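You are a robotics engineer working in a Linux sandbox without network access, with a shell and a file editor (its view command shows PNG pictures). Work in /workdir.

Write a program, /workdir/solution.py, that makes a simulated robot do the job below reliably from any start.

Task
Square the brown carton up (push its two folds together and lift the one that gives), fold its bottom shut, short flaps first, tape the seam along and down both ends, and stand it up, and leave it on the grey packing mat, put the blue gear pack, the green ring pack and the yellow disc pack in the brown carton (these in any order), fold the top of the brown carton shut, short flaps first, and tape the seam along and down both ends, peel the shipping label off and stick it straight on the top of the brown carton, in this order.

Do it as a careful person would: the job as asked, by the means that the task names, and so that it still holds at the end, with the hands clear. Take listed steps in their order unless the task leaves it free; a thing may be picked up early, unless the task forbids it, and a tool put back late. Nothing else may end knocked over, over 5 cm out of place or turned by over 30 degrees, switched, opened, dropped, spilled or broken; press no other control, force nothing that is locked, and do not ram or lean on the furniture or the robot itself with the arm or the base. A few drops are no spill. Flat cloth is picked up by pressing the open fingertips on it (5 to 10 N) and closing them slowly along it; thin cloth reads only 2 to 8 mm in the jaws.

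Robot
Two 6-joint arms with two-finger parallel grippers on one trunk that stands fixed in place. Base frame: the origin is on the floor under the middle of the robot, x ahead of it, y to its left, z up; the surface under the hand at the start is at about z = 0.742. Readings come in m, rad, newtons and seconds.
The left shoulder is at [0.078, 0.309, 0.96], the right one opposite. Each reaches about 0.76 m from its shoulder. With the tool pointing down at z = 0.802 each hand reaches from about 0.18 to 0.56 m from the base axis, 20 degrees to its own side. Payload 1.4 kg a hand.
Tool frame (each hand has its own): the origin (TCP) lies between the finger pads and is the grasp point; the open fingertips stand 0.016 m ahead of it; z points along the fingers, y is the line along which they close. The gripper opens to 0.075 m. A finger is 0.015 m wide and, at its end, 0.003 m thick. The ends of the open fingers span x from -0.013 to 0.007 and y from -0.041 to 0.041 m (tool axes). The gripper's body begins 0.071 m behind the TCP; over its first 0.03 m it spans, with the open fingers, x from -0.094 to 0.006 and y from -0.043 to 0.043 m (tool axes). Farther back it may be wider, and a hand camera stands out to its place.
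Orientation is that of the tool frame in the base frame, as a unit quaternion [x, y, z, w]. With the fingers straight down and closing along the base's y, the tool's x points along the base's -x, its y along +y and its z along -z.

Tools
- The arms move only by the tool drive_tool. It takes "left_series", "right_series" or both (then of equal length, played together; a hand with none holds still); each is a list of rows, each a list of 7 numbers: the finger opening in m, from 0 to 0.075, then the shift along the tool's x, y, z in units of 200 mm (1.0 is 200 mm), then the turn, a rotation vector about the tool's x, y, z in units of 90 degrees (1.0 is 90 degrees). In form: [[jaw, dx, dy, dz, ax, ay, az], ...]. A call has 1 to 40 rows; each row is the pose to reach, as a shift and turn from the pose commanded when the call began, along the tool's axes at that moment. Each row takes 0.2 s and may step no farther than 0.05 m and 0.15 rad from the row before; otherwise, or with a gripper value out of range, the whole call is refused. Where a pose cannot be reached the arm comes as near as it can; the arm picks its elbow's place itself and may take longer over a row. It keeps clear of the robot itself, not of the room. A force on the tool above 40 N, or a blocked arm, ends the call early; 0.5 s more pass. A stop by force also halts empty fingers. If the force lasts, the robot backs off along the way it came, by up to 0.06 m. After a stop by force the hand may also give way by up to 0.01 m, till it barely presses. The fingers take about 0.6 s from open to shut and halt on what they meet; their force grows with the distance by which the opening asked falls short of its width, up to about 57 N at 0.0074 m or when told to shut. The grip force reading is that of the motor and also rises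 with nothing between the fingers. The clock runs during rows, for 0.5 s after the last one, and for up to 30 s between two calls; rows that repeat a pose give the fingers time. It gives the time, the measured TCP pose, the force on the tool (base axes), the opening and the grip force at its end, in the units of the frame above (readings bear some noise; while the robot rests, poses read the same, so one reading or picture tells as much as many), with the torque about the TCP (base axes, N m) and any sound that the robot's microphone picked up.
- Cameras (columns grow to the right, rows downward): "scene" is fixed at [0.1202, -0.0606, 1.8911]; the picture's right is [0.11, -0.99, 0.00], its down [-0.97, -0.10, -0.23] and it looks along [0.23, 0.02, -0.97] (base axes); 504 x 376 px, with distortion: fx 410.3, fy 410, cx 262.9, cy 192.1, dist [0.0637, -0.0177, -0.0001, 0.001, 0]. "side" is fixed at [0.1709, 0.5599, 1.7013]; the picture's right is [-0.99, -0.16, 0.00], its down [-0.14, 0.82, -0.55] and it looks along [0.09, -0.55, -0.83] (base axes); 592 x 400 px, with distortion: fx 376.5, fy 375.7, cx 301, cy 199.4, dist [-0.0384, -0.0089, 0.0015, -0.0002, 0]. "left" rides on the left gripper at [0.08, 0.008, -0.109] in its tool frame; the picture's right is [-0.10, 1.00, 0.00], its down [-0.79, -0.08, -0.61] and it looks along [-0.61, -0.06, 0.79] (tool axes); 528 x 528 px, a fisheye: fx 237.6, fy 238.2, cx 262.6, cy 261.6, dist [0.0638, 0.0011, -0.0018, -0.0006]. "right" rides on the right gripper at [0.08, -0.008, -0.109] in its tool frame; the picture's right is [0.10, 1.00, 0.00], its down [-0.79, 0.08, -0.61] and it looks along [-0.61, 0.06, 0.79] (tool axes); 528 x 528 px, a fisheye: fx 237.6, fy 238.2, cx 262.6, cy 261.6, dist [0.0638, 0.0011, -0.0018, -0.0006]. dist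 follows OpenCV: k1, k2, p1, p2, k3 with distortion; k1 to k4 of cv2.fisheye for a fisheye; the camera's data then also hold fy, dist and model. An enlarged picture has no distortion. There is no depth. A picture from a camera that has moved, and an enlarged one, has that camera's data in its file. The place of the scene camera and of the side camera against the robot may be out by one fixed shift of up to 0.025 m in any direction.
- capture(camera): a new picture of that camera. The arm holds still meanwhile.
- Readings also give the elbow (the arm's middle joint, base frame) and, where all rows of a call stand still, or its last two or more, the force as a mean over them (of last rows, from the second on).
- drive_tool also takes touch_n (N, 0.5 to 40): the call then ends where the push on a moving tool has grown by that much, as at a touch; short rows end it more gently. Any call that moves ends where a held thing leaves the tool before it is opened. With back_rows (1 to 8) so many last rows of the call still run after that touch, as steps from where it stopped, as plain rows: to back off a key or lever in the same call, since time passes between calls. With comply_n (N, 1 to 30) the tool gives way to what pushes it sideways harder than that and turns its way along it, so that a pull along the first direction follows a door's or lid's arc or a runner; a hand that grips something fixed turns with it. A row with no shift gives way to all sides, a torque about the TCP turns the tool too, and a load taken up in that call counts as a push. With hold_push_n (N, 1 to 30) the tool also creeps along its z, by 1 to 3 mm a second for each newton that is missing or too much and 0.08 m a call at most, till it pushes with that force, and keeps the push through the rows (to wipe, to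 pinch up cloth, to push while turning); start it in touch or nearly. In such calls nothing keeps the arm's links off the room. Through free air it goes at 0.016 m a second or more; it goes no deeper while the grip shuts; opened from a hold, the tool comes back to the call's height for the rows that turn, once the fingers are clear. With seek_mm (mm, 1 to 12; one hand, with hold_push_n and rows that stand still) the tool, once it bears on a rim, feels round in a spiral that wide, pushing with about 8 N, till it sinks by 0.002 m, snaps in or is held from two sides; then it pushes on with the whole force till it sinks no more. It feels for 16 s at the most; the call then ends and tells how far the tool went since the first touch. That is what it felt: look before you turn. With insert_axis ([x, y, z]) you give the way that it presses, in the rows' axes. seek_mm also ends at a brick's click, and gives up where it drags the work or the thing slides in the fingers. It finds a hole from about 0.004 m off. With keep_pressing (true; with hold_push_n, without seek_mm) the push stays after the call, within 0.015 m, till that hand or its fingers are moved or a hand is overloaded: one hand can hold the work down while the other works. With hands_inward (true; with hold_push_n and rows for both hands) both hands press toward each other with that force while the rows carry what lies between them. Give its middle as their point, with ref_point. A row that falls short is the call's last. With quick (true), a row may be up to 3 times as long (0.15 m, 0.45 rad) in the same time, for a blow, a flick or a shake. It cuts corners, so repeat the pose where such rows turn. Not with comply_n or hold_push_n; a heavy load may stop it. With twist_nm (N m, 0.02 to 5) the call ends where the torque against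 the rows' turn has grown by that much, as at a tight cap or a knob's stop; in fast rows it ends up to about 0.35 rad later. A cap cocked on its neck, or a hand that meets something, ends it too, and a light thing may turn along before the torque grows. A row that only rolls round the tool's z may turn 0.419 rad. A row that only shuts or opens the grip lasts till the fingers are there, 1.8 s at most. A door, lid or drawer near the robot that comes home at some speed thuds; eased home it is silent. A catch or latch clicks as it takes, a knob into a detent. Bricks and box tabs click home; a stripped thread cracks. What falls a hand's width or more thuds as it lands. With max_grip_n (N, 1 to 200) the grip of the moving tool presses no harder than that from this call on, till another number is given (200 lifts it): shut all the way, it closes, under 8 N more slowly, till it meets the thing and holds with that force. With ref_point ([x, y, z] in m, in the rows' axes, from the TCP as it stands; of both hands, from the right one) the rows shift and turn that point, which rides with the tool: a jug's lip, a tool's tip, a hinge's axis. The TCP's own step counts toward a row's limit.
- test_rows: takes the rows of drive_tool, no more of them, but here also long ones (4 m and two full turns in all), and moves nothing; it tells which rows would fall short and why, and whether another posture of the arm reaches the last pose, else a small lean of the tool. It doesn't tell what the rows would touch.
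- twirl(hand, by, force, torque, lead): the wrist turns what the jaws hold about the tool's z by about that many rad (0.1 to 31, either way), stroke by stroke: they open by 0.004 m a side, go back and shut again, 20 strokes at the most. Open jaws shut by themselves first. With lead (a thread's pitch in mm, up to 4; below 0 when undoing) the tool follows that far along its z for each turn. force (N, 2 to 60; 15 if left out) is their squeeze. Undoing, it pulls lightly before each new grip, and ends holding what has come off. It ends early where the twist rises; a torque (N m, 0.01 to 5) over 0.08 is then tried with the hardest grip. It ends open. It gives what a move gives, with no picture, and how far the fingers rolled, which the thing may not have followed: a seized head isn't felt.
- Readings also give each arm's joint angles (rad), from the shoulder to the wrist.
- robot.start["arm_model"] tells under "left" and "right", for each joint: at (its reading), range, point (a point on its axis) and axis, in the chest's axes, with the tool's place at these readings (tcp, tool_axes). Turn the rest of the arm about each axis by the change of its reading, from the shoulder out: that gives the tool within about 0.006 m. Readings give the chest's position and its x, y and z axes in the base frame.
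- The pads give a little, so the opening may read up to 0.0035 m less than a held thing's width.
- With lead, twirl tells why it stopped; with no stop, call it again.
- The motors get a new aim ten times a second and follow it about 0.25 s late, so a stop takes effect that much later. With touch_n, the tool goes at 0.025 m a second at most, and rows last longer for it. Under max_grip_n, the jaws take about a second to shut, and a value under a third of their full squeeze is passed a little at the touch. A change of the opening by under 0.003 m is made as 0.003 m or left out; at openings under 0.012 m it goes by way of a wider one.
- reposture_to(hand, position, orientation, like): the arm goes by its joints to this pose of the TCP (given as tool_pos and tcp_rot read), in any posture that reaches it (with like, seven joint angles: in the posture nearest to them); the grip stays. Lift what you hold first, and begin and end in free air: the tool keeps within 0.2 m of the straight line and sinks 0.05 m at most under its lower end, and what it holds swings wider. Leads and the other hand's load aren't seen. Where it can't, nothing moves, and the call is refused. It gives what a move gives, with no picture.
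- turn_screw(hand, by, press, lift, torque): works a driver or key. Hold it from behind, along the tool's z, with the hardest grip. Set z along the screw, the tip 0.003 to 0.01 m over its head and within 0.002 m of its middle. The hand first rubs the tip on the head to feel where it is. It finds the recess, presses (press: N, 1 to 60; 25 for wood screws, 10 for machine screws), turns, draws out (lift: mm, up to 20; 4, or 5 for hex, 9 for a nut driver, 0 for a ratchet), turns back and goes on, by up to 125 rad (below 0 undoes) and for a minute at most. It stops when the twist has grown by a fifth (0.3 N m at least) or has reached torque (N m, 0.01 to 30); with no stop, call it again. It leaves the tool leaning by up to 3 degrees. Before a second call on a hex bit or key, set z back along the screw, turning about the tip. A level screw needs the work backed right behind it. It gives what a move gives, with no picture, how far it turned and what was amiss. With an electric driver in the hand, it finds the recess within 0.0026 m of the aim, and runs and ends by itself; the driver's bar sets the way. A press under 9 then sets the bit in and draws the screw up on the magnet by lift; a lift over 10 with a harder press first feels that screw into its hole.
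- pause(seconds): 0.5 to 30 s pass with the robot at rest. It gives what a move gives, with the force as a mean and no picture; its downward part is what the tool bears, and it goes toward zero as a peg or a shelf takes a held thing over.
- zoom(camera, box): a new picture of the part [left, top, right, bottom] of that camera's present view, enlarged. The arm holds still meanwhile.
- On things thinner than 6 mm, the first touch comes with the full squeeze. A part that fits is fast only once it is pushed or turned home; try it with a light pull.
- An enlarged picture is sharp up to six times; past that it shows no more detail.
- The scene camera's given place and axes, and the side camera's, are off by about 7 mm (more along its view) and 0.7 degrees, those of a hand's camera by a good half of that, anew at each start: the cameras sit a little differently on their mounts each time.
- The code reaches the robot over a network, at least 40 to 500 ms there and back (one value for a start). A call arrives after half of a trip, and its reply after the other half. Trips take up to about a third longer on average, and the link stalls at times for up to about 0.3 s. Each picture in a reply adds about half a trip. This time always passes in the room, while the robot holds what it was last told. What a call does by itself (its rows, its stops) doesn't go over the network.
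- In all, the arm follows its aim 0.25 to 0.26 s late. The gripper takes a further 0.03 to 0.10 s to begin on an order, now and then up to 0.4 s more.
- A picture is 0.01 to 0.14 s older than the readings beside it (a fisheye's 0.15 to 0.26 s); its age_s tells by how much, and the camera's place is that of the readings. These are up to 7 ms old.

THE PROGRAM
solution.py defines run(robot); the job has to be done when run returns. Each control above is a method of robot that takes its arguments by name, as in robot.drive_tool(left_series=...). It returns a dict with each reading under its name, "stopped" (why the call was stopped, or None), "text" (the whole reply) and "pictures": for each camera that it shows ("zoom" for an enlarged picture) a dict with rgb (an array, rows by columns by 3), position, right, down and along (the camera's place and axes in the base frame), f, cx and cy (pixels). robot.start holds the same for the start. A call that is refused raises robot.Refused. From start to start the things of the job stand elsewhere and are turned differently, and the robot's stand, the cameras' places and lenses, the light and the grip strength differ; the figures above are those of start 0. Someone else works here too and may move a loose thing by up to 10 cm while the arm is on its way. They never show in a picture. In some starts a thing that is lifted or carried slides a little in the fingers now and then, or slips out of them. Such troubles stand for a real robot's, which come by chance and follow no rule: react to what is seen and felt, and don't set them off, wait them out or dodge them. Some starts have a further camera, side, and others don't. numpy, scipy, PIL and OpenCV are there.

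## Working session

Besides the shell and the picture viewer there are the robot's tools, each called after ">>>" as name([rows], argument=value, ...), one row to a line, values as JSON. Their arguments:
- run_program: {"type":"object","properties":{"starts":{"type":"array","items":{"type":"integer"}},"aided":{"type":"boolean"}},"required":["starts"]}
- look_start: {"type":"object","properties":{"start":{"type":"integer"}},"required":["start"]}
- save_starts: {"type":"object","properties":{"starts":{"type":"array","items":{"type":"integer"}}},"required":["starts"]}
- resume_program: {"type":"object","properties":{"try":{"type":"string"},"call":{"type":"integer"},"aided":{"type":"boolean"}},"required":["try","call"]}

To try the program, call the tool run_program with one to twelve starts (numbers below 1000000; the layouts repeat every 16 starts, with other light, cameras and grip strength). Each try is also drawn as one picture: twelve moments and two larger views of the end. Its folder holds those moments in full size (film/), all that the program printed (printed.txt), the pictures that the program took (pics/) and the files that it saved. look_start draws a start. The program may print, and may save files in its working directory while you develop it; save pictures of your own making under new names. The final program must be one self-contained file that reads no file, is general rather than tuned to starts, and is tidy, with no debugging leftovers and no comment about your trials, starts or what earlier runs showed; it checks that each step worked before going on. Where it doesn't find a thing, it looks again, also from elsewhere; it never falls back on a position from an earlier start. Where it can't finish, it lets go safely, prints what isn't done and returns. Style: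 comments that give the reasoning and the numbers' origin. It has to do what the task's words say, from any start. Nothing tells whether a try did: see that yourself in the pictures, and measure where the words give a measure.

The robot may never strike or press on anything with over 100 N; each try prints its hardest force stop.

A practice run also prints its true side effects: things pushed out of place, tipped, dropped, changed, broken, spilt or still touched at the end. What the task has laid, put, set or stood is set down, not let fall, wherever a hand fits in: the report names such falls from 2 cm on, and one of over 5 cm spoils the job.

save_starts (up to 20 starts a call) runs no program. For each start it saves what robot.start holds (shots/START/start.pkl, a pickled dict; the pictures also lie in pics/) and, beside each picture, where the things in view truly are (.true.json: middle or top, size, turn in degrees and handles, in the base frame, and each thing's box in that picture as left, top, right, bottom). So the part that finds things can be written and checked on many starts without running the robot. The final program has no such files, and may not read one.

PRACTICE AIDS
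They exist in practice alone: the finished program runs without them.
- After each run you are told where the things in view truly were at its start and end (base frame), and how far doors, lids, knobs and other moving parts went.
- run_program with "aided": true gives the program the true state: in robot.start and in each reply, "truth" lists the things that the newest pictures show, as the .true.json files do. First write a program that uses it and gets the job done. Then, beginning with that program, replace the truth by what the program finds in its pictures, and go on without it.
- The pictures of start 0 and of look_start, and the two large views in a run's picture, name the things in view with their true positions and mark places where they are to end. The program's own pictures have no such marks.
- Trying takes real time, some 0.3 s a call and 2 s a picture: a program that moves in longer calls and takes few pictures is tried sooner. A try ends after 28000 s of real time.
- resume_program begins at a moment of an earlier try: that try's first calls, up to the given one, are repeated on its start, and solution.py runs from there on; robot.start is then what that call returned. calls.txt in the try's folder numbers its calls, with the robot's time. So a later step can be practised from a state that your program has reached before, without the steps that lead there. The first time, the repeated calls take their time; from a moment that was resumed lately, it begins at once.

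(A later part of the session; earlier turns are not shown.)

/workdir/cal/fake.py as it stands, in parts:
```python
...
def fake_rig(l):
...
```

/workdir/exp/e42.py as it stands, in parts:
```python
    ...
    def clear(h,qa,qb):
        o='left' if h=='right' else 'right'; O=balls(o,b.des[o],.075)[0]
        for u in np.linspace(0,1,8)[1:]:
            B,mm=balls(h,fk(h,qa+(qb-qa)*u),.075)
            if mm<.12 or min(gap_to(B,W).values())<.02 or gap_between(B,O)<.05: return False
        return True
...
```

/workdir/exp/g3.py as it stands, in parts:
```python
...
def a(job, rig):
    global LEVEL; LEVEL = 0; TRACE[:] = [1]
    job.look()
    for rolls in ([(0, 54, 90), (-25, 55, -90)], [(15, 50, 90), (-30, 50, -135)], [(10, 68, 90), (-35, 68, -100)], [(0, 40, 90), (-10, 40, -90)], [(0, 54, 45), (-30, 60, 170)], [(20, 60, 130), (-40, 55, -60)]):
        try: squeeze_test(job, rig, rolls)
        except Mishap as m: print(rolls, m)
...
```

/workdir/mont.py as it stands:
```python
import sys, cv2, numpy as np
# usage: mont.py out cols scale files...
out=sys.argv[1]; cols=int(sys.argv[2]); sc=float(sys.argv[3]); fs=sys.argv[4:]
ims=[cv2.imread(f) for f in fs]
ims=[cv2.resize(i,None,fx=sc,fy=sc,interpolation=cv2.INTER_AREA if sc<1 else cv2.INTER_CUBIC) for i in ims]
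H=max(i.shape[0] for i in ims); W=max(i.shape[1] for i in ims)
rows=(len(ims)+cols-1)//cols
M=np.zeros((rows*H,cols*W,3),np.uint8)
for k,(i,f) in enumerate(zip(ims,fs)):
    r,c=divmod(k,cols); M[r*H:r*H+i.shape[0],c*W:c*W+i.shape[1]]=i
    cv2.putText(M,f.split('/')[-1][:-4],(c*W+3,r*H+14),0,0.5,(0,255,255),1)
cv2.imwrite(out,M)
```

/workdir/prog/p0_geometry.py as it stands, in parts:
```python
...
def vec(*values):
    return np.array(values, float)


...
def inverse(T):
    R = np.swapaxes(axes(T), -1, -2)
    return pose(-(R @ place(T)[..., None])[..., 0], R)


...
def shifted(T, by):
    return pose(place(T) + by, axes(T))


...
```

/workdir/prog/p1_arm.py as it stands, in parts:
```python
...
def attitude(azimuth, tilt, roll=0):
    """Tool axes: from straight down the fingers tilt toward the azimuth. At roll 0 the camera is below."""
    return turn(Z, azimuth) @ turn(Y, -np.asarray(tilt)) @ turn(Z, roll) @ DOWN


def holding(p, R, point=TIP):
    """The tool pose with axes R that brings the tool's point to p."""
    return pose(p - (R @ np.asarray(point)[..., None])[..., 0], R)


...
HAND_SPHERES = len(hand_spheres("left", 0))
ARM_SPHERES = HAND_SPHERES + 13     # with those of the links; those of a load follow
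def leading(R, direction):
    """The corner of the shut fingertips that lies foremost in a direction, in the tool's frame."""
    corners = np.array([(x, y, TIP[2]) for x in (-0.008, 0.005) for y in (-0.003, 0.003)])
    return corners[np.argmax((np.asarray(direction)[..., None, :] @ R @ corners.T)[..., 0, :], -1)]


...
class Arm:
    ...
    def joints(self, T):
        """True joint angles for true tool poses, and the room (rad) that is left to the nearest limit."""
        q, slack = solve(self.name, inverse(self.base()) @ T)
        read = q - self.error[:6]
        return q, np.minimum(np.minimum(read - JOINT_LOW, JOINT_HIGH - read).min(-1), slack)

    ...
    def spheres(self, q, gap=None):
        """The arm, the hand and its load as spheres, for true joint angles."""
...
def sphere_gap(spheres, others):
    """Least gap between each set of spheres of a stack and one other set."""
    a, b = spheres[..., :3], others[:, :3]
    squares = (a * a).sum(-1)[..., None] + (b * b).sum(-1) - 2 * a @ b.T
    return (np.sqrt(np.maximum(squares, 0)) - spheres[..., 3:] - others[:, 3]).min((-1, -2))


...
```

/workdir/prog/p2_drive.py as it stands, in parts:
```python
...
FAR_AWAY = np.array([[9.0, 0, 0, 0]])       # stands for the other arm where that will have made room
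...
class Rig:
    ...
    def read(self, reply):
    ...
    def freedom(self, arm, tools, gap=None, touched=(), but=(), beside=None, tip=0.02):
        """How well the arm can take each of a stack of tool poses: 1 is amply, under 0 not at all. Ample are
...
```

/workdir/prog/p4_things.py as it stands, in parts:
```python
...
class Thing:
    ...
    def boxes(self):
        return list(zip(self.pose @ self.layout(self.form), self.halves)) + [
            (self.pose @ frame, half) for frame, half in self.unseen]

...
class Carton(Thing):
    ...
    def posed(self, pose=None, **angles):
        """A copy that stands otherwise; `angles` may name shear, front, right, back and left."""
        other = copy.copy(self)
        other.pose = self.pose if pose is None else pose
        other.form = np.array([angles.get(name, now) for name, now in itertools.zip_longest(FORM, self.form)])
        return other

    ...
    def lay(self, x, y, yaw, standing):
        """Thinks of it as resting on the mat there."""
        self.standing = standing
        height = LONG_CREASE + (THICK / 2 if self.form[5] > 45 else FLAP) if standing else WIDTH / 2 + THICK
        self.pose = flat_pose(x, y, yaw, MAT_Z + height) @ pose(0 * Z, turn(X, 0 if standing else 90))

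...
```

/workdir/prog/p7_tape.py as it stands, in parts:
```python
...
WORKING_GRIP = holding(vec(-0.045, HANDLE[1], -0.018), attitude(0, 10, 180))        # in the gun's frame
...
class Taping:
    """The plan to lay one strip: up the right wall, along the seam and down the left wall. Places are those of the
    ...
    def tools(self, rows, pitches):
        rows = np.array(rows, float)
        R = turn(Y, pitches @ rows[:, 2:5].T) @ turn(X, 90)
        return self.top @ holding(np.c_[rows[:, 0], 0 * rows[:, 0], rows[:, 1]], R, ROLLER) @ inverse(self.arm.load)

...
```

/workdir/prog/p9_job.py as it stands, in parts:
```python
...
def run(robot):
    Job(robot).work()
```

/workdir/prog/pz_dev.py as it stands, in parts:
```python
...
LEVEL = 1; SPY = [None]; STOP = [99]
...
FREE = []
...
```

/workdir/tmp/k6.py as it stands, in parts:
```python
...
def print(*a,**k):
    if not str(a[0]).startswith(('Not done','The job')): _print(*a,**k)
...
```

```bash
cd /workdir; cat > tmp/n4.py <<'EOF'
exec(open('/workdir/cal/fake.py').read()); LEVEL=0
rig=fake_rig(3); c,gun=rig.things[:2]; rig.things=[c]; del rig.boxes['leaflet']
rig.right.held=gun; rig.right.load=shifted(inverse(WORKING_GRIP),vec(.002,0,.002))
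up=int(sys.argv[1]); c.form[0]=87; c.form[1:5]=41,102,41,102
if up: c.form[5:]=90
Taping.TAIL=float(sys.argv[2])
rng=np.random.default_rng(0); L=rig.left
v0=rng.uniform((-.1,-.068,-40,30,-70),(-.04,.068,50,75,70),(2500,5)); v0[:,1]=np.sign(v0[:,1])*.068*(abs(v0[:,1])/.068)**.4
for x in (.42,.44,.46):
 for y in (-.26,-.21,-.16):
  o=[]
  for yaw in (-90,-85,-80,-75):
    c.lay(x,y,yaw,True); FREE.clear()
    try: t=Taping(rig,c)
    except Mishap: o.append('%-22s'%'x'); continue
    v=v0; R=attitude(*v[:,2:].T); W=t.top@holding(np.c_[v[:,:2],0*v[:,0]],R,leading(R,-Z))
    f0=rig.freedom(L,W,gap=0,but=['carton'],beside=FAR_AWAY,touched=c.boxes()[:4]); ok=f0>.2; W,v,f0=W[ok],v[ok],f0[ok]; S=L.spheres(L.joints(W)[0],0); best=(-9,)
    for pitch in (-6,-2,2,6,10,14):
      rows=np.array([t.stretches[n][-1] for n in ('off','far')]); K=t.tools(rows,np.r_[t.pitches[:2],pitch])
      fr=rig.freedom(rig.right,K,but=['carton'],beside=FAR_AWAY,touched=c.posed(front=90,back=90).boxes()).min()
      if fr<best[0] or fr<0: continue
      B=rig.right.spheres(rig.right.joints(K)[0]); B[:,HAND_SPHERES:ARM_SPHERES]+=(0,0,.02-.008*up,0); B=np.vstack(B)
      f=np.minimum(f0,(np.concatenate([sphere_gap(s,B) for s in np.array_split(S,10)])-.01)/.03); k=f.argmax()
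      best=max(best,(min(fr,f[k]),pitch,v[k,1],FREE[0][0]))
    o.append('%-22s'%('%.2f p%d %s (%.1f)'%(best[0],best[1],'FB'[int(best[2]>0)],best[3]) if len(best)>1 else '-'))
  print(x,y,*o,flush=True)
EOF
(timeout 550 python3 tmp/n4.py 0 .056 > tmp/o1 2>&1 & timeout 550 python3 tmp/n4.py 1 .056 > tmp/o2 2>&1; wait); cat tmp/o1; echo; cat tmp/o2
```

```text
0.42 -0.26 0.33 p-6 F (1.0)       0.35 p2 F (1.0)        0.39 p2 F (1.0)        0.57 p6 B (1.0)       
0.42 -0.21 0.93 p-6 F (0.9)       0.72 p2 F (1.0)        0.57 p6 F (1.0)        0.57 p6 F (1.0)       
0.42 -0.16 0.85 p14 F (0.8)       0.96 p2 F (1.0)        0.57 p6 F (1.0)        0.41 p10 F (1.0)      
0.44 -0.26 0.36 p-6 F (1.0)       0.43 p-6 F (1.0)       0.48 p2 F (1.0)        0.56 p6 F (1.0)       
0.44 -0.21 1.00 p-6 F (1.0)       0.98 p-6 F (1.0)       0.73 p2 F (1.0)        0.57 p6 F (1.0)       
0.44 -0.16 0.97 p10 F (0.9)       1.00 p6 F (1.0)        0.85 p2 F (1.0)        0.59 p6 F (1.0)       
0.46 -0.26 0.46 p-6 F (1.0)       0.46 p-6 F (1.0)       0.48 p-2 F (1.0)       0.48 p2 F (1.0)       
0.46 -0.21 0.97 p-6 F (1.0)       0.89 p-6 F (1.0)       0.77 p2 F (1.0)        0.57 p6 F (1.0)       
0.46 -0.16 1.00 p6 F (1.0)        1.00 p6 F (1.0)        1.00 p2 F (1.0)        0.69 p6 F (1.0)       

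0.42 -0.26 0.38 p2 B (1.0)        0.12 p10 B (1.0)       -                      -                     
0.42 -0.21 0.67 p2 F (0.9)        0.27 p10 B (1.0)       -                      -                     
0.42 -0.16 0.81 p10 F (0.8)       0.71 p14 F (1.0)       0.01 p14 F (0.9)       -                     
0.44 -0.26 0.11 p2 B (1.0)        0.38 p2 B (1.0)        0.11 p14 B (1.0)       -                     
0.44 -0.21 0.70 p2 F (1.0)        0.66 p2 F (1.0)        0.31 p14 F (1.0)       -                     
0.44 -0.16 0.97 p10 F (0.9)       1.00 p6 F (1.0)        0.47 p14 F (1.0)       -                     
0.46 -0.26 0.07 p2 B (1.0)        0.12 p2 B (1.0)        0.31 p6 B (1.0)        -                     
0.46 -0.21 0.76 p2 F (1.0)        0.65 p2 F (1.0)        0.46 p6 B (1.0)        0.01 p14 F (0.9)      
0.46 -0.16 1.00 p10 F (1.0)       1.00 p6 F (1.0)        0.73 p14 F (1.0)       0.11 p14 F (0.9)      
```

```bash
cd /workdir; grep -l "left the tool" runs/*/printed.txt runs/*/log.txt 2>/dev/null | while read f; do echo "== $f"; grep -B2 -A1 "left the tool" $f | cut -c1-200 | head -5; done 2>&1 | head -70
```

```text
== runs/082_start22/printed.txt
   plan l hold the carton 0.95 [-29 -60 14 50 2]
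   watch 264 l[-5 7 1][1 1 18] bbf=91 fbf=91 lbf=102 rbf=102 btf=4 ftf=1 ltf=1 rtf=0 bw=93 lw=87 rw=87
   >> 265 ['stopped in row 8 (right hand): the held thing left the tool; the commanded pose is now the measured one']
Traceback (most recent call last):
--
== runs/084_start22/printed.txt
[446 -406 1059] [455 -347 880] [-1.00 0.05 -0.03]
[442 -372 1043] [433 -313 864] [-0.99 -0.12 0.01]
   >> 265 ['stopped in row 15 (right hand): the held thing left the tool; the commanded pose is now the measured one']
a move was cut short (stopped in row 15 (right hand): the held thing left the tool; the commanded pose is now the measured one) [412 -560 914]
== runs/099_start16/printed.txt
58 'slide the flat carton into reach': a move was cut short (stopped in row 9 (right hand): the force on the tool passed its limit 
77 'slide the flat carton into reach': a move was cut short (stopped in row 12 (right hand): the force on the tool passed its limit
439 'put the green pack in': a move was cut short (stopped in row 5 (left hand): the held thing left the tool; the commanded pose is
456 END File "solution.py", line 2463, in stow
== runs/099_start16/log.txt
  saw 431 green pack 0.77 [218 108 757] yaw -176.4 [] moved [2 0 -0] [0.0 0.0 -0.5]
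  saw 434 green pack 1.00 [216 107 756] yaw 4.1 [] moved [-2 -1 -1] [-0.0 0.2 0.5]
   >> 439 ['stopped in row 5 (left hand): the held thing left the tool; the commanded pose is now the measured one']
Trouble with the step 'put the green pack in': a move was cut short (stopped in row 5 (left hand): the held thing left the tool; the commanded pose is now the measured one).
  saw 447 green pack 1.00 [223 105 755] yaw 4.7 [] moved [7 -2 -1] [-0.0 -0.0 0.6]
```

```bash
cd /workdir; cat runs/084_start22/printed.txt | cut -c1-200 | tail -22; grep -n "gun" runs/08[1-9]_start22/printed.txt runs/09[0-3]_start22/printed.txt | grep -i "trouble\|slip\|saw" | cut -c1-170 | head -20
```

```text
   plan r draw the tape 1.00 [100 62 8]
   plan l hold the flaps 1.00 [-69 1 39]
   plan l hold the carton 0.95 [-29 -60 14 50 2]
   watch 264 l[-3 6 1][-1 2 15] bbf=91 fbf=91 lbf=102 rbf=102 btf=3 ftf=2 ltf=1 rtf=0 bw=93 lw=87 rw=87
[324 -616 809] [512 -617 821] [-0.06 -0.02 1.00]
[324 -616 810] [513 -617 821] [-0.06 -0.01 1.00]
[351 -603 839] [531 -551 863] [-0.17 0.13 0.98]
[352 -603 839] [531 -550 864] [-0.17 0.13 0.98]
[447 -430 1040] [449 -340 874] [-0.99 0.15 0.07]
[446 -406 1059] [455 -347 880] [-1.00 0.05 -0.03]
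[442 -372 1043] [433 -313 864] [-0.99 -0.12 0.01]
   >> 265 ['stopped in row 15 (right hand): the held thing left the tool; the commanded pose is now the measured one']
a move was cut short (stopped in row 15 (right hand): the held thing left the tool; the commanded pose is now the measured one) [412 -560 914]
runs/082_start22/printed.txt:1:  saw 251 gun 0.81 [368 -596 771] yaw 9.6 [] moved [1 -6 2] [-0.2 -0.1 -0.3]
runs/082_start22/printed.txt:2:  saw 254 gun 0.36 [368 -590 772] yaw 9.5 [] moved [-0 5 1] [-0.0 0.1 -0.1]
runs/082_start22/printed.txt:3:  saw 260 gun 0.38 [45 -21 5] yaw 1.1 [] moved [-2 -3 0] [-0.0 3.3 1.1]
runs/083_start22/printed.txt:20:  saw 272 gun 0.36 [46 -21 5] yaw 1.1 [] moved [0 1 -0] [0.2 -0.4 0.0]
runs/086_start22/printed.txt:5:  saw 267 gun 0.47 [45 -18 5] yaw 0.0 [] moved [-2 0 -1] [-0.0 0.8 0.0]
runs/087_start22/printed.txt:5:  saw 267 gun 0.52 [46 -18 5] yaw -0.0 [] moved [-2 0 -1] [-0.0 0.9 -0.0]
runs/090_start22/printed.txt:5:  saw 267 gun 0.53 [46 -18 5] yaw -0.0 [] moved [-2 0 -1] [-0.0 0.8 -0.0]
runs/090_start22/printed.txt:48:  saw 318 gun 0.49 [46 -20 4] yaw -0.3 [] moved [-0 -3 -1] [0.0 0.3 -0.2]
runs/090_start22/printed.txt:49:  saw 327 gun 0.80 [371 -599 772] yaw 10.3 [] moved [0 0 2] [-0.0 -0.1 -0.3]
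```

View /workdir/runs/084_start22/film.png

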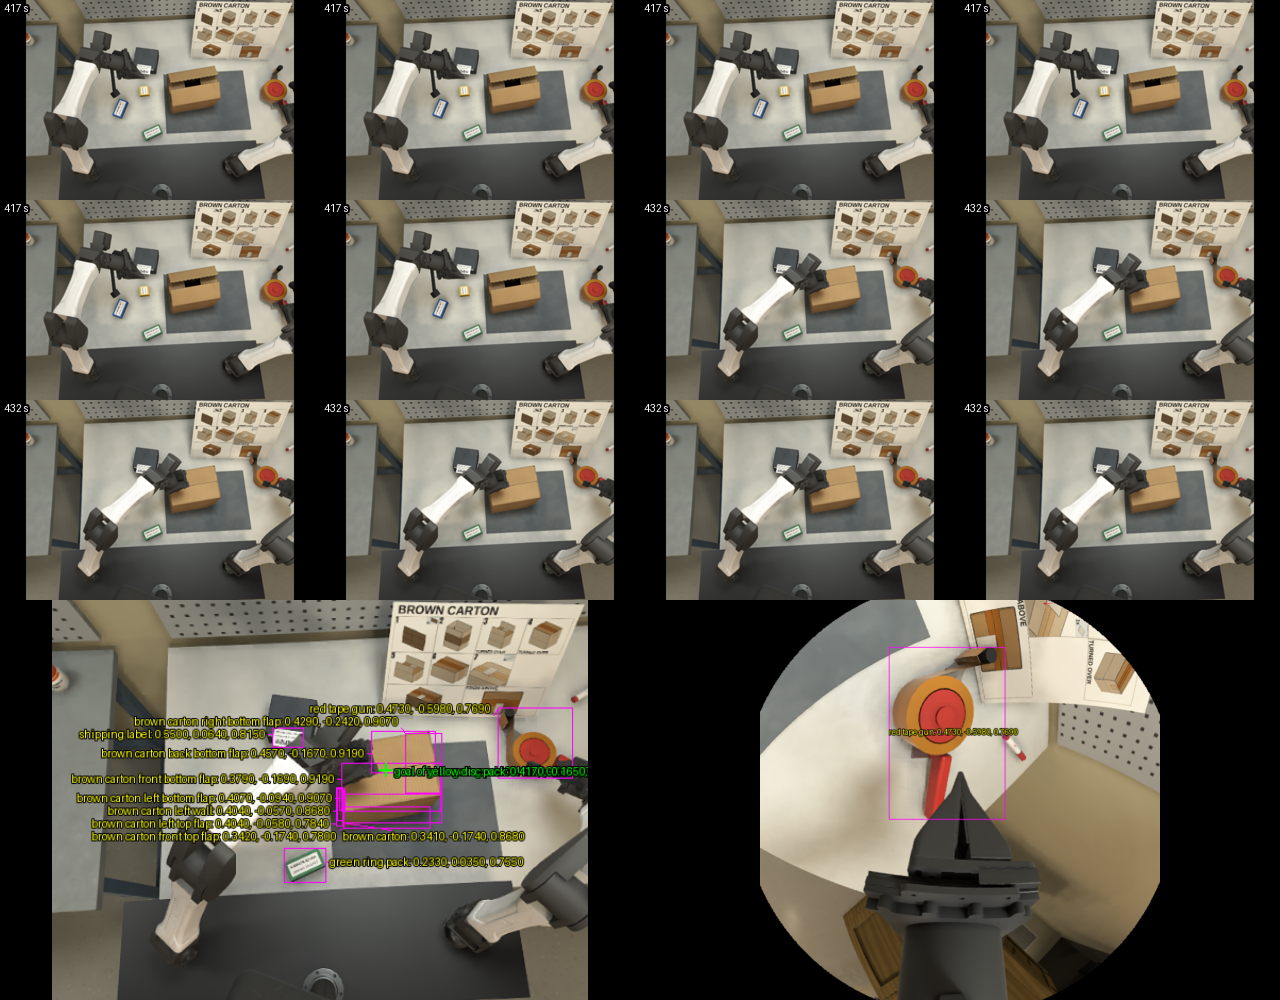

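```bash
cd /workdir; sed -n 6,48p runs/090_start22/printed.txt | cut -c1-130; ls runs/099_start17/pics | grep png | awk -F_ '$1>=525 && $1<=690' | tr '\n' ' '
```

```text
    268 near [146 -58] [-3 -3 -5] [2 2 3]  
    269 near [146 -58] [-0 2 3] [2 1 2]  
    270 wall [125 -58] [3 -1 -1] [0 2 2]  
    271 wall [125 -40] [2 -1 -2] [-0 2 3] rip 
    272 wall [126 -22] [2 -1 -1] [-0 3 4] rip 
    273 wall [125 -9] [2 -1 -1] [-0 3 4] rip 
    274 corner [125 -7] [-1 0 2] [0 3 3]  
    275 corner [122 12] [-1 2 2] [1 2 2]  
    276 corner [102 14] [-1 -2 -3] [1 3 4]  
    277 corner [102 14] [-0 -1 2] [1 3 3]  
    278 first [100 12] [5 5 -0] [-2 0 0] rip 
    279 first [85 12] [4 1 0] [-4 -0 0] rip 
    280 first [65 12] [0 -1 -0] [-4 0 0] rip 
    281 first [45 12] [2 -1 -1] [-6 1 0] rip 
== first at call 283, t 468, real 115
    284 seam [20 12] [-2 -1 -1] [-5 2 0] rip 
    285 seam [-5 12] [2 -1 -1] [-6 2 0] rip 
    286 seam [-30 12] [1 0 -1] [-6 2 0] rip 
    287 seam [-55 12] [2 -1 -1] [-7 3 0] rip 
    288 seam [-80 12] [-1 0 -1] [-7 3 0] rip 
    289 seam [-100 12] [-6 1 -2] [-3 2 0] rip 
    290 seam [-100 12] [-6 1 -2] [0 1 0] rip 
    291 seam [-100 12] [-5 2 -2] [4 0 -0] rip 
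    292 off [-106 12] [1 0 -2] [3 -0 -0]  
    293 off [-142 12] [-1 1 -2] [4 -1 1]  
    294 off [-142 0] [-1 1 -3] [5 -2 3]  
    295 off [-138 -11] [3 -2 -2] [3 -1 4]  
   watch 296 r[-1 2 -5][-1 -5 -2] bbf=91 fbf=91 lbf=102 rbf=102 btf=2 ftf=1 ltf=1 rtf=0 bw=93 lw=87 rw=87
    300 far [-126 -11] [0 -0 -4] [0 -0 6] rip 
    301 far [-126 -27] [0 2 3] [0 -1 5] rip 
    302 far [-126 -42] [1 1 5] [0 -2 2] rip 
    303 far [-126 -58] [1 -4 -1] [0 1 3] rip 
   watch 305 l[-2 -3 0][-2 1 11] r[-2 -2 -3][-2 -0 -2] bbf=90 fbf=91 lbf=102 rbf=102 btf=2 ftf=1 ltf=1 rtf=0 bw=93 lw=87 rw=87
    306 cut [-126 -58] [0 -1 3] [-0 1 1]  
    307 cut [-136 -70] [-0 1 -2] [0 1 2]  
    308 cut [-140 -83] [0 0 1] [-0 1 2]  
    309 cut [-156 -83] [1 1 -1] [-1 0 2]  
    310 cut [-176 -68] [-2 -1 -1] [0 1 3]  
    311 cut [-196 -38] [-1 -0 0] [1 1 3]  
   >> 312 ['heard: snap']
    312 cut [-206 -8] [1 -1 -5] [0 1 5]  
== taped at call 314, t 527, real 240
  saw 318 gun 0.49 [46 -20 4] yaw -0.3 [] moved [-0 -3 -1] [0.0 0.3 -0.2]
526_right.png 527_right.png 532_right.png 540_right.png 542_right.png 546_left.png 552_left.png 561_right.png 564_right.png 572_right.png 575_right.png 576_right.png 580_right.png 588_right.png 611_left.png 613_right.png 649_left.png 651_right.png 662_left.png 664_right.png 666_left.png 668_right.png 670_left.png 672_right.png 684_left.png 686_right.png 689_right.png 
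```

```bash
cd /workdir; grep -n "m 42[0-9] \|>> 42\|m 47[5-9]\|m 48[0-5]\|>> 48" runs/099_start17/log.txt | cut -c1-120; python3 - <<'EOF'
import subprocess
subprocess.run('python3 mont.py tmp/a.png 3 0.8 runs/099_start17/pics/423_right.png runs/099_start17/pics/478_right.png runs/099_start17/pics/532_right.png',shell=True)
EOF
ls runs/099_start17/pics | grep png | awk -F_ '$1>=415 && $1<=535' | tr '\n' ' '
```

```text
97:    m 420 r[418 -210 960][-1 1 -1]F[0 0 0] 
98:    m 421 r[420 -210 895][1 1 -1]F[0 0 0] 
99:    m 422 r[425 -209 804][-2 1 -0]F[0 0 0] 
101:    m 424 r[430 -213 778][0 1 -0]F[0 0 0] 
102:    m 425 r[430 -212 770][1 2 5]F[0 0 0] 
103:   >> 426 ['the right forearm leant on something, up to 5 N']
104:    m 426 r[433 -212 769][4 2 4]F[0 0 0] 
105:   >> 427 ['the right forearm leant on something, up to 5 N']
106:    m 427 r[434 -212 769][5 3 4]F[0 0 0] 
107:    m 428 r[434 -212 826][5 2 1]F[0 0 0] 
108:    m 429 r[425 -212 962][5 2 -1]F[0 0 0] 
139:    m 475 r[412 -215 896][-2 -0 0]F[0 0 0] 
140:    m 476 r[416 -214 898][0 1 2]F[0 0 0] 
141:    m 477 r[409 -216 803][-2 -1 -1]F[0 0 0] 
143:    m 479 r[408 -215 777][-1 -0 -0]F[0 0 0] 
144:    m 480 r[413 -212 768][4 2 4]F[0 0 0] 
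145:   >> 481 ['the right forearm leant on something, up to 7 N']
146:    m 481 r[414 -212 768][5 3 4]F[0 0 0] 
147:   >> 482 ['the right forearm leant on something, up to 11 N']
148:    m 482 r[414 -211 768][5 3 4]F[0 0 0] 
149:    m 483 r[413 -212 824][4 2 -0]F[0 0 0] 
150:    m 484 r[417 -211 960][4 3 -2]F[0 0 0] 
415_scene.png 417_scene.png 419_scene.png 421_scene.png 423_scene.png 425_scene.png 427_scene.png 429_scene.png 431_scene.png 433_left.png 435_right.png 438_right.png 441_left.png 447_left.png 456_right.png 459_right.png 467_right.png 469_right.png 470_right.png 475_right.png 483_right.png 489_right.png 492_right.png 495_left.png 498_left.png 504_left.png 512_right.png 516_right.png 524_right.png 526_right.png 527_right.png 532_right.png [ WARN:0@0.006] global loadsave.cpp:275 findDecoder imread_('runs/099_start17/pics/423_right.png'): can't open/read file: check file path/integrity
[ WARN:0@0.006] global loadsave.cpp:275 findDecoder imread_('runs/099_start17/pics/478_right.png'): can't open/read file: check file path/integrity
Traceback (most recent call last):
  File "/workdir/mont.py", line 5, in <module>
    ims=[cv2.resize(i,None,fx=sc,fy=sc,interpolation=cv2.INTER_AREA if sc<1 else cv2.INTER_CUBIC) for i in ims]
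         ~~~~~~~~~~^^^^^^^^^^^^^^^^^^^^^^^^^^^^^^^^^^^^^^^^^^^^^^^^^^^^^^^^^^^^^^^^^^^^^^^^^^^^^^
cv2.error: OpenCV(4.12.0) /io/opencv/modules/imgproc/src/resize.cpp:4208: error: (-215:Assertion failed) !ssize.empty() in function 'resize'
```

```bash
cd /workdir; cat tmp/d2.py; python3 tmp/d2.py 099_start17/532 099_start17/486 2>&1 | tail -3
```

```text
exec(open('/workdir/cal/replay.py').read())
ims=[]
for f in sys.argv[1:]:
    r,n=f.split('/'); d=undump('/workdir/runs/%s/look_%s.pkl'%(r,n)); t=d['thing']; vs=[unpack_view(v) for v in d['views']]
    for v in vs[:2]:
        c=place(t.pose); v.shows(c[None],t.colours[0]); ims.append(crop(v,c,.5 if t.name=='carton' else .25,[(outl(t,v),(0,255,0))],330))
        if os.environ.get('M'):
            rgb=v.lens['rgb']; m=rgb.copy(); m[v.masks[t.colours[0]]>0]=(255,0,0); v.lens=dict(v.lens,rgb=m); ims.append(crop(v,c,.5,[],330))
sheet(ims,4)
```

View /workdir/tmp/a.png

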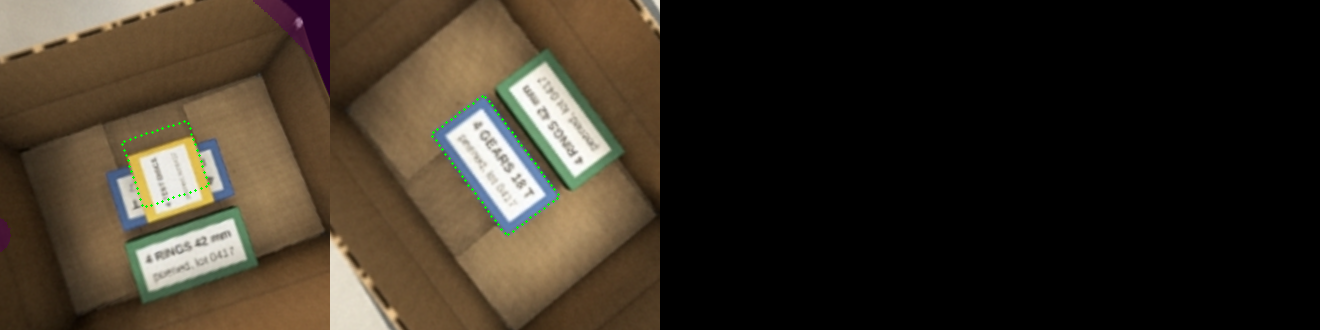

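```bash
cd /workdir && wc -l prog/*.py && cat prog/p9_job.py
```

```text
   142 prog/p0_geometry.py
   299 prog/p1_arm.py
   229 prog/p2_drive.py
   374 prog/p3_vision.py
   436 prog/p4_things.py
   223 prog/p5_carton.py
   181 prog/p6_flaps.py
   172 prog/p7_tape.py
   230 prog/p8_fill.py
   246 prog/p9_job.py
   133 prog/pz_dev.py
  2665 total


# ---------------------------------------------------------------------------------------------------------
# The job
# ---------------------------------------------------------------------------------------------------------
def back_off(rig):
    """After a mishap: takes note of a load that has slipped out, and draws both hands clear."""
    for arm in rig.arms:
        if arm.held and arm.gap < 0.01:
            thing, arm.held, fell = arm.held, None, arm.pose @ arm.load
            thing.pose = flat_pose(*place(fell)[:2], heading(fell[:3, 0]), thing.rest_z)
            rig.things.append(thing)
        if not arm.in_step:
            rig.regain_step(arm)
        with contextlib.suppress(Mishap):
            rig.move({arm: arm.pose}, {arm: 0 * Z}, least=2)
            if not arm.held and arm.gap > 0.001:
                rig.set_jaw(arm, max(arm.gap, 0.025))
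            if place(arm.aim)[2] < 1:
                away = hovering(arm.aim @ pose(-0.02 * Z * (not arm.held)), 0.02)
                way = [T for T in (away, hovering(away, 0.04)) if arm.joints(T)[1] > 0.05]
                rig.move({arm: way or arm.aim}, step=0.012)
    for arm in rig.arms:
        if not arm.held:
            with contextlib.suppress(Mishap):
                rig.park(arm)


class Job:
    """Each step looks, and tells that its goal is reached or else acts once."""

    def __init__(self, robot):
        self.rig = Rig(robot)
        self.carton, self.gun, self.feeder = Carton(), new_gun(), new_feeder()
        self.packs = [new_pack(colour) for colour in ("green", "blue", "yellow")]
        self.views, self.gun_home, self.gun_stand = [], None, None
        self.doubt = None       # about the carton, since it was last seen
        self.count = 0          # of the steps that are done

    def steps(self):
        """What is to be done, how, and in how many rounds at most."""
        def closing(end):
            return [(f"fold the {flap} {end} flap", functools.partial(self.fold, flap), 6)
                    for flap in ("left", "right", "back", "front")] + [(f"tape the {end}", self.tape, 8)]

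        return [("find the things", self.survey, 4), ("make room", self.make_room, 6),
                ("slide the flat carton into reach", self.slide, 9), ("square the carton up", self.square, 8), ("stand it on its top", self.stand, 5), *closing("bottom"),
                ("lay the gun aside", functools.partial(self.leave_gun, False), 4), ("stand the carton up", self.turn_over, 5),
                *((f"put the {pack.name} in", functools.partial(self.stow, pack), 10) for pack in self.packs),
                *closing("top"), ("put the gun back", functools.partial(self.leave_gun, True), 8),
                ("stick the label on", self.label, 4), ("draw the hands clear", self.park, 2)]

    def look(self):
        if self.doubt is not None:
            see_carton(self.rig, self.carton, **self.doubt)
        self.doubt = None

    def goal(self, posture):
        """Where the carton is to be: on the mat, where both hands reach it and the leaflet and the gun leave room."""
        x, y, _ = place(self.rig.mat)
        y = np.clip(-0.12, y + 0.06, y + 0.09)
        if posture == "flat":
            return flat_pose(np.clip(0.49, x - 0.06, x + 0.05), y, -96, MAT_Z) @ pose(X * WIDTH / 2)
        return flat_pose(max(0.42, x - 0.14) if posture == "bottom up" else np.clip(0.42, x - 0.075, x + 0.075), y, -85, MAT_Z)

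    def off(self, goal, shift, yaw):
        return (np.abs(place(goal) - place(self.carton.foot))[:2] > shift).any() or abs(
            wrap(self.carton.yaw - heading(goal[:3, 0]))) > yaw

    def survey(self):
        rig, things = self.rig, [self.carton, self.gun, self.feeder, *self.packs]
        if not self.views:
            self.views = get_bearings(rig)
        missing = [thing for thing in things if thing.share < 0.45 and find_anywhere(thing, self.views, rig.mat) < 0.45]
        note('   found', *(t.name + ' %.2f' % t.share for t in things))  #dev
        if missing:
            for arm in rig.arms:
                around = carry(rig.mat, MAT_POINTS[::4] - 0.25 * MIRROR[arm.name] * Y)
                self.views.append(look_from(rig, arm, around, (0.3, 0.55), avoid=self.views))
            return False
        face_flat_right(self.carton, nearest_views(self.views, place(self.carton.pose), 6))
        report(rig, self.carton, [], (self.carton.pose, 0))  #dev
        rig.things, self.views, self.gun_home = things, [], self.gun.pose
        del rig.boxes["unseen"]
        return True

    def see_pack(self, pack):
        first_of(lambda arm: see(self.rig, pack, [arm], 0.015, 8), self.rig.arms[::1 if pack.pose[1, 3] > 0.13 else -1])

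    def make_room(self):
        """Moves a pack that the standing carton would come too near to, for its own sake or for the hand's."""
        rig, ends = self.rig, [self.goal(posture) for posture in ("bottom up", "upright")]
        space = blend(*ends, 0.5), vec(LENGTH / 2 + 0.005, WIDTH / 2 + 0.005 + norm(place(ends[0]) - place(ends[1])) / 2, 0.18)
        for pack in self.packs:
            gap = box_gaps(carry_spheres(pack.pose, pack.spheres), space).min()
            rig.boxes["carton's space"] = space
            hindered = gap < 0.025 or gap < 0.06 and upright_grips(rig, pack, alike(pack, np.arange(4) / 4)).max() < 0.5
            spots = free_spots(rig, pack) if hindered else None
            del rig.boxes["carton's space"]
            if hindered:
                self.see_pack(pack)
                return bring_pack(rig, pack, spots)
        return True

    def slide(self):
        self.look()
        if not self.off(self.goal("flat"), (0.015, 0.035), 7):
            return True
        self.doubt = dict(shift=0.02, yaw=8, shear=0.5)
        slide_flat(self.rig, self.carton, self.goal("flat"))

    def square(self):
        self.look()
        if 75 < self.carton.angle("shear") < 105:
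            return True
        self.doubt = dict(shear=10)
        square_up(self.rig, self.carton)

    def stand(self):
        self.look()
        if self.carton.standing:
            return True
        self.doubt = dict(shift=0.015, others=[copy.copy(self.carton)])
        stand_up(self.rig, self.carton, self.goal("bottom up"))

    def empty(self):
        return all(inside(self.carton, pack) is None for pack in self.packs)

    def in_place(self):
        """Carries an empty carton back if the work has shifted it."""
        self.look()
        goal = self.goal("upright" if self.carton.form[5] > 45 else "bottom up")
        if self.empty() and not self.rig.right.held and self.off(goal, 0.03, 12):
            self.doubt = dict(shift=0.015)
            drag_carton(self.rig, self.carton, goal)
        return self.doubt is None

    def fold(self, flap):
        self.look()
        if self.carton.angle(flap) > (35 if flap in ("front", "back") else 85 if self.empty() else 72):
            return True
        if self.in_place():
            self.doubt = dict(shift=0.015, yaw=6, scan=[flap])
            if flap in ("front", "back"):
                fold_long_flap(self.rig, self.carton, flap)
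            else:
                fold_short_flap(self.rig, self.carton, flap, self.empty())

    def tape(self):
        rig, gun = self.rig, self.gun
        if not self.in_place():
            return False
        if not rig.right.held:
            rig.park(rig.left)
            see(rig, gun, [rig.right], 0.015, 8)
            if not can_take_gun(rig, gun):
                return move_gun(rig, gun, self.gun_home, False)
            self.gun_stand = gun.pose if self.gun_stand is None else self.gun_stand
            pick_up(rig, rig.right, gun, gun.pose @ WORKING_GRIP, HANDLE_OPENING, HANDLE_WIDTH)
        self.doubt = dict(shift=0.015, yaw=6)
        taping = Taping(rig, self.carton)
        taping.begin()
        taping.finish()
        return True

    def leave_gun(self, at_home):
        rig, gun = self.rig, self.gun
        if rig.right.held:
            put_gun_down(rig, self.gun_stand)
        if at_home:
            see(rig, gun, [rig.right], 0.015, 8)
            miss = twist_between(gun.pose, self.gun_home)
            if norm(miss[:2]) > 0.02 or abs(miss[5]) > math.radians(12):
                return move_gun(rig, gun, self.gun_home, True)
        return True

    def turn_over(self):
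        self.look()
        carton = self.carton
        if carton.standing and carton.form[5] > 45:
            return True
        self.doubt = dict(shift=0.015, yaw=6, others=carton.tumbled())
        swing_upright(self.rig, carton, self.goal("upright"))

    def stow(self, pack):
        rig, carton, (first, second, _) = self.rig, self.carton, self.packs
        if not self.in_place():
            return False
        at = inside(carton, pack)
        if at is not None:
            if pack is not first or abs(at[1]) > WIDTH / 2 - pack.halves[0, 1] - 0.007:
                return True
            push_aside(rig, carton, pack, np.sign(at[1]))
        else:
            if not rig.right.held:
                self.see_pack(pack)
                likes = alike(pack, np.arange(4) / 4)
                free = upright_grips(rig, pack, likes)
                if free.max() < 0.4:
                    return bring_pack(rig, pack, free_spots(rig, pack))
                rig.park(rig.left)
                take_pack(rig, rig.right, pack, likes[free.argmax()], pack_grip(pack))
            across = 0.008 if pack is first else -0.008 * np.sign(inside(carton, first)[1])
            top = FLOOR if pack in (first, second) else inside(carton, second)[2] + second.halves[0, 2]
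            lower_pack(rig, carton, across, top)
        look_inside(rig, carton, [pack])

    def label(self):
        rig = self.rig
        self.look()
        see(rig, self.feeder, [rig.left])
        labelling = first_of(lambda arm: Labelling(rig, arm, self.feeder, self.carton), rig.arms)
        labelling.peel()
        mark(self, 'peeled')  #dev
        labelling.stick()
        labelling.smooth()
        return True

    def park(self):
        for arm in self.rig.arms:
            self.rig.park(arm, OPEN)
        return True

    def achieve(self, what, step, rounds):
        for _ in range(rounds):
            try:
                if step():
                    return True
            except Mishap as mishap:
                print(f"Trouble with the step '{what}': {mishap}.")
                back_off(self.rig)
        return False

    def work(self):
        for what, step, rounds in self.steps()[self.count:]:
            if not self.achieve(what, step, rounds):
                print("Not done:", "; ".join(what for what, _, _ in self.steps()[self.count:]))
                return
            self.count += 1
            mark(self, what)  #dev
            if self.count == STOP[0]: return  #dev
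        print("The job is done.")


def run(robot):
    Job(robot).work()
```

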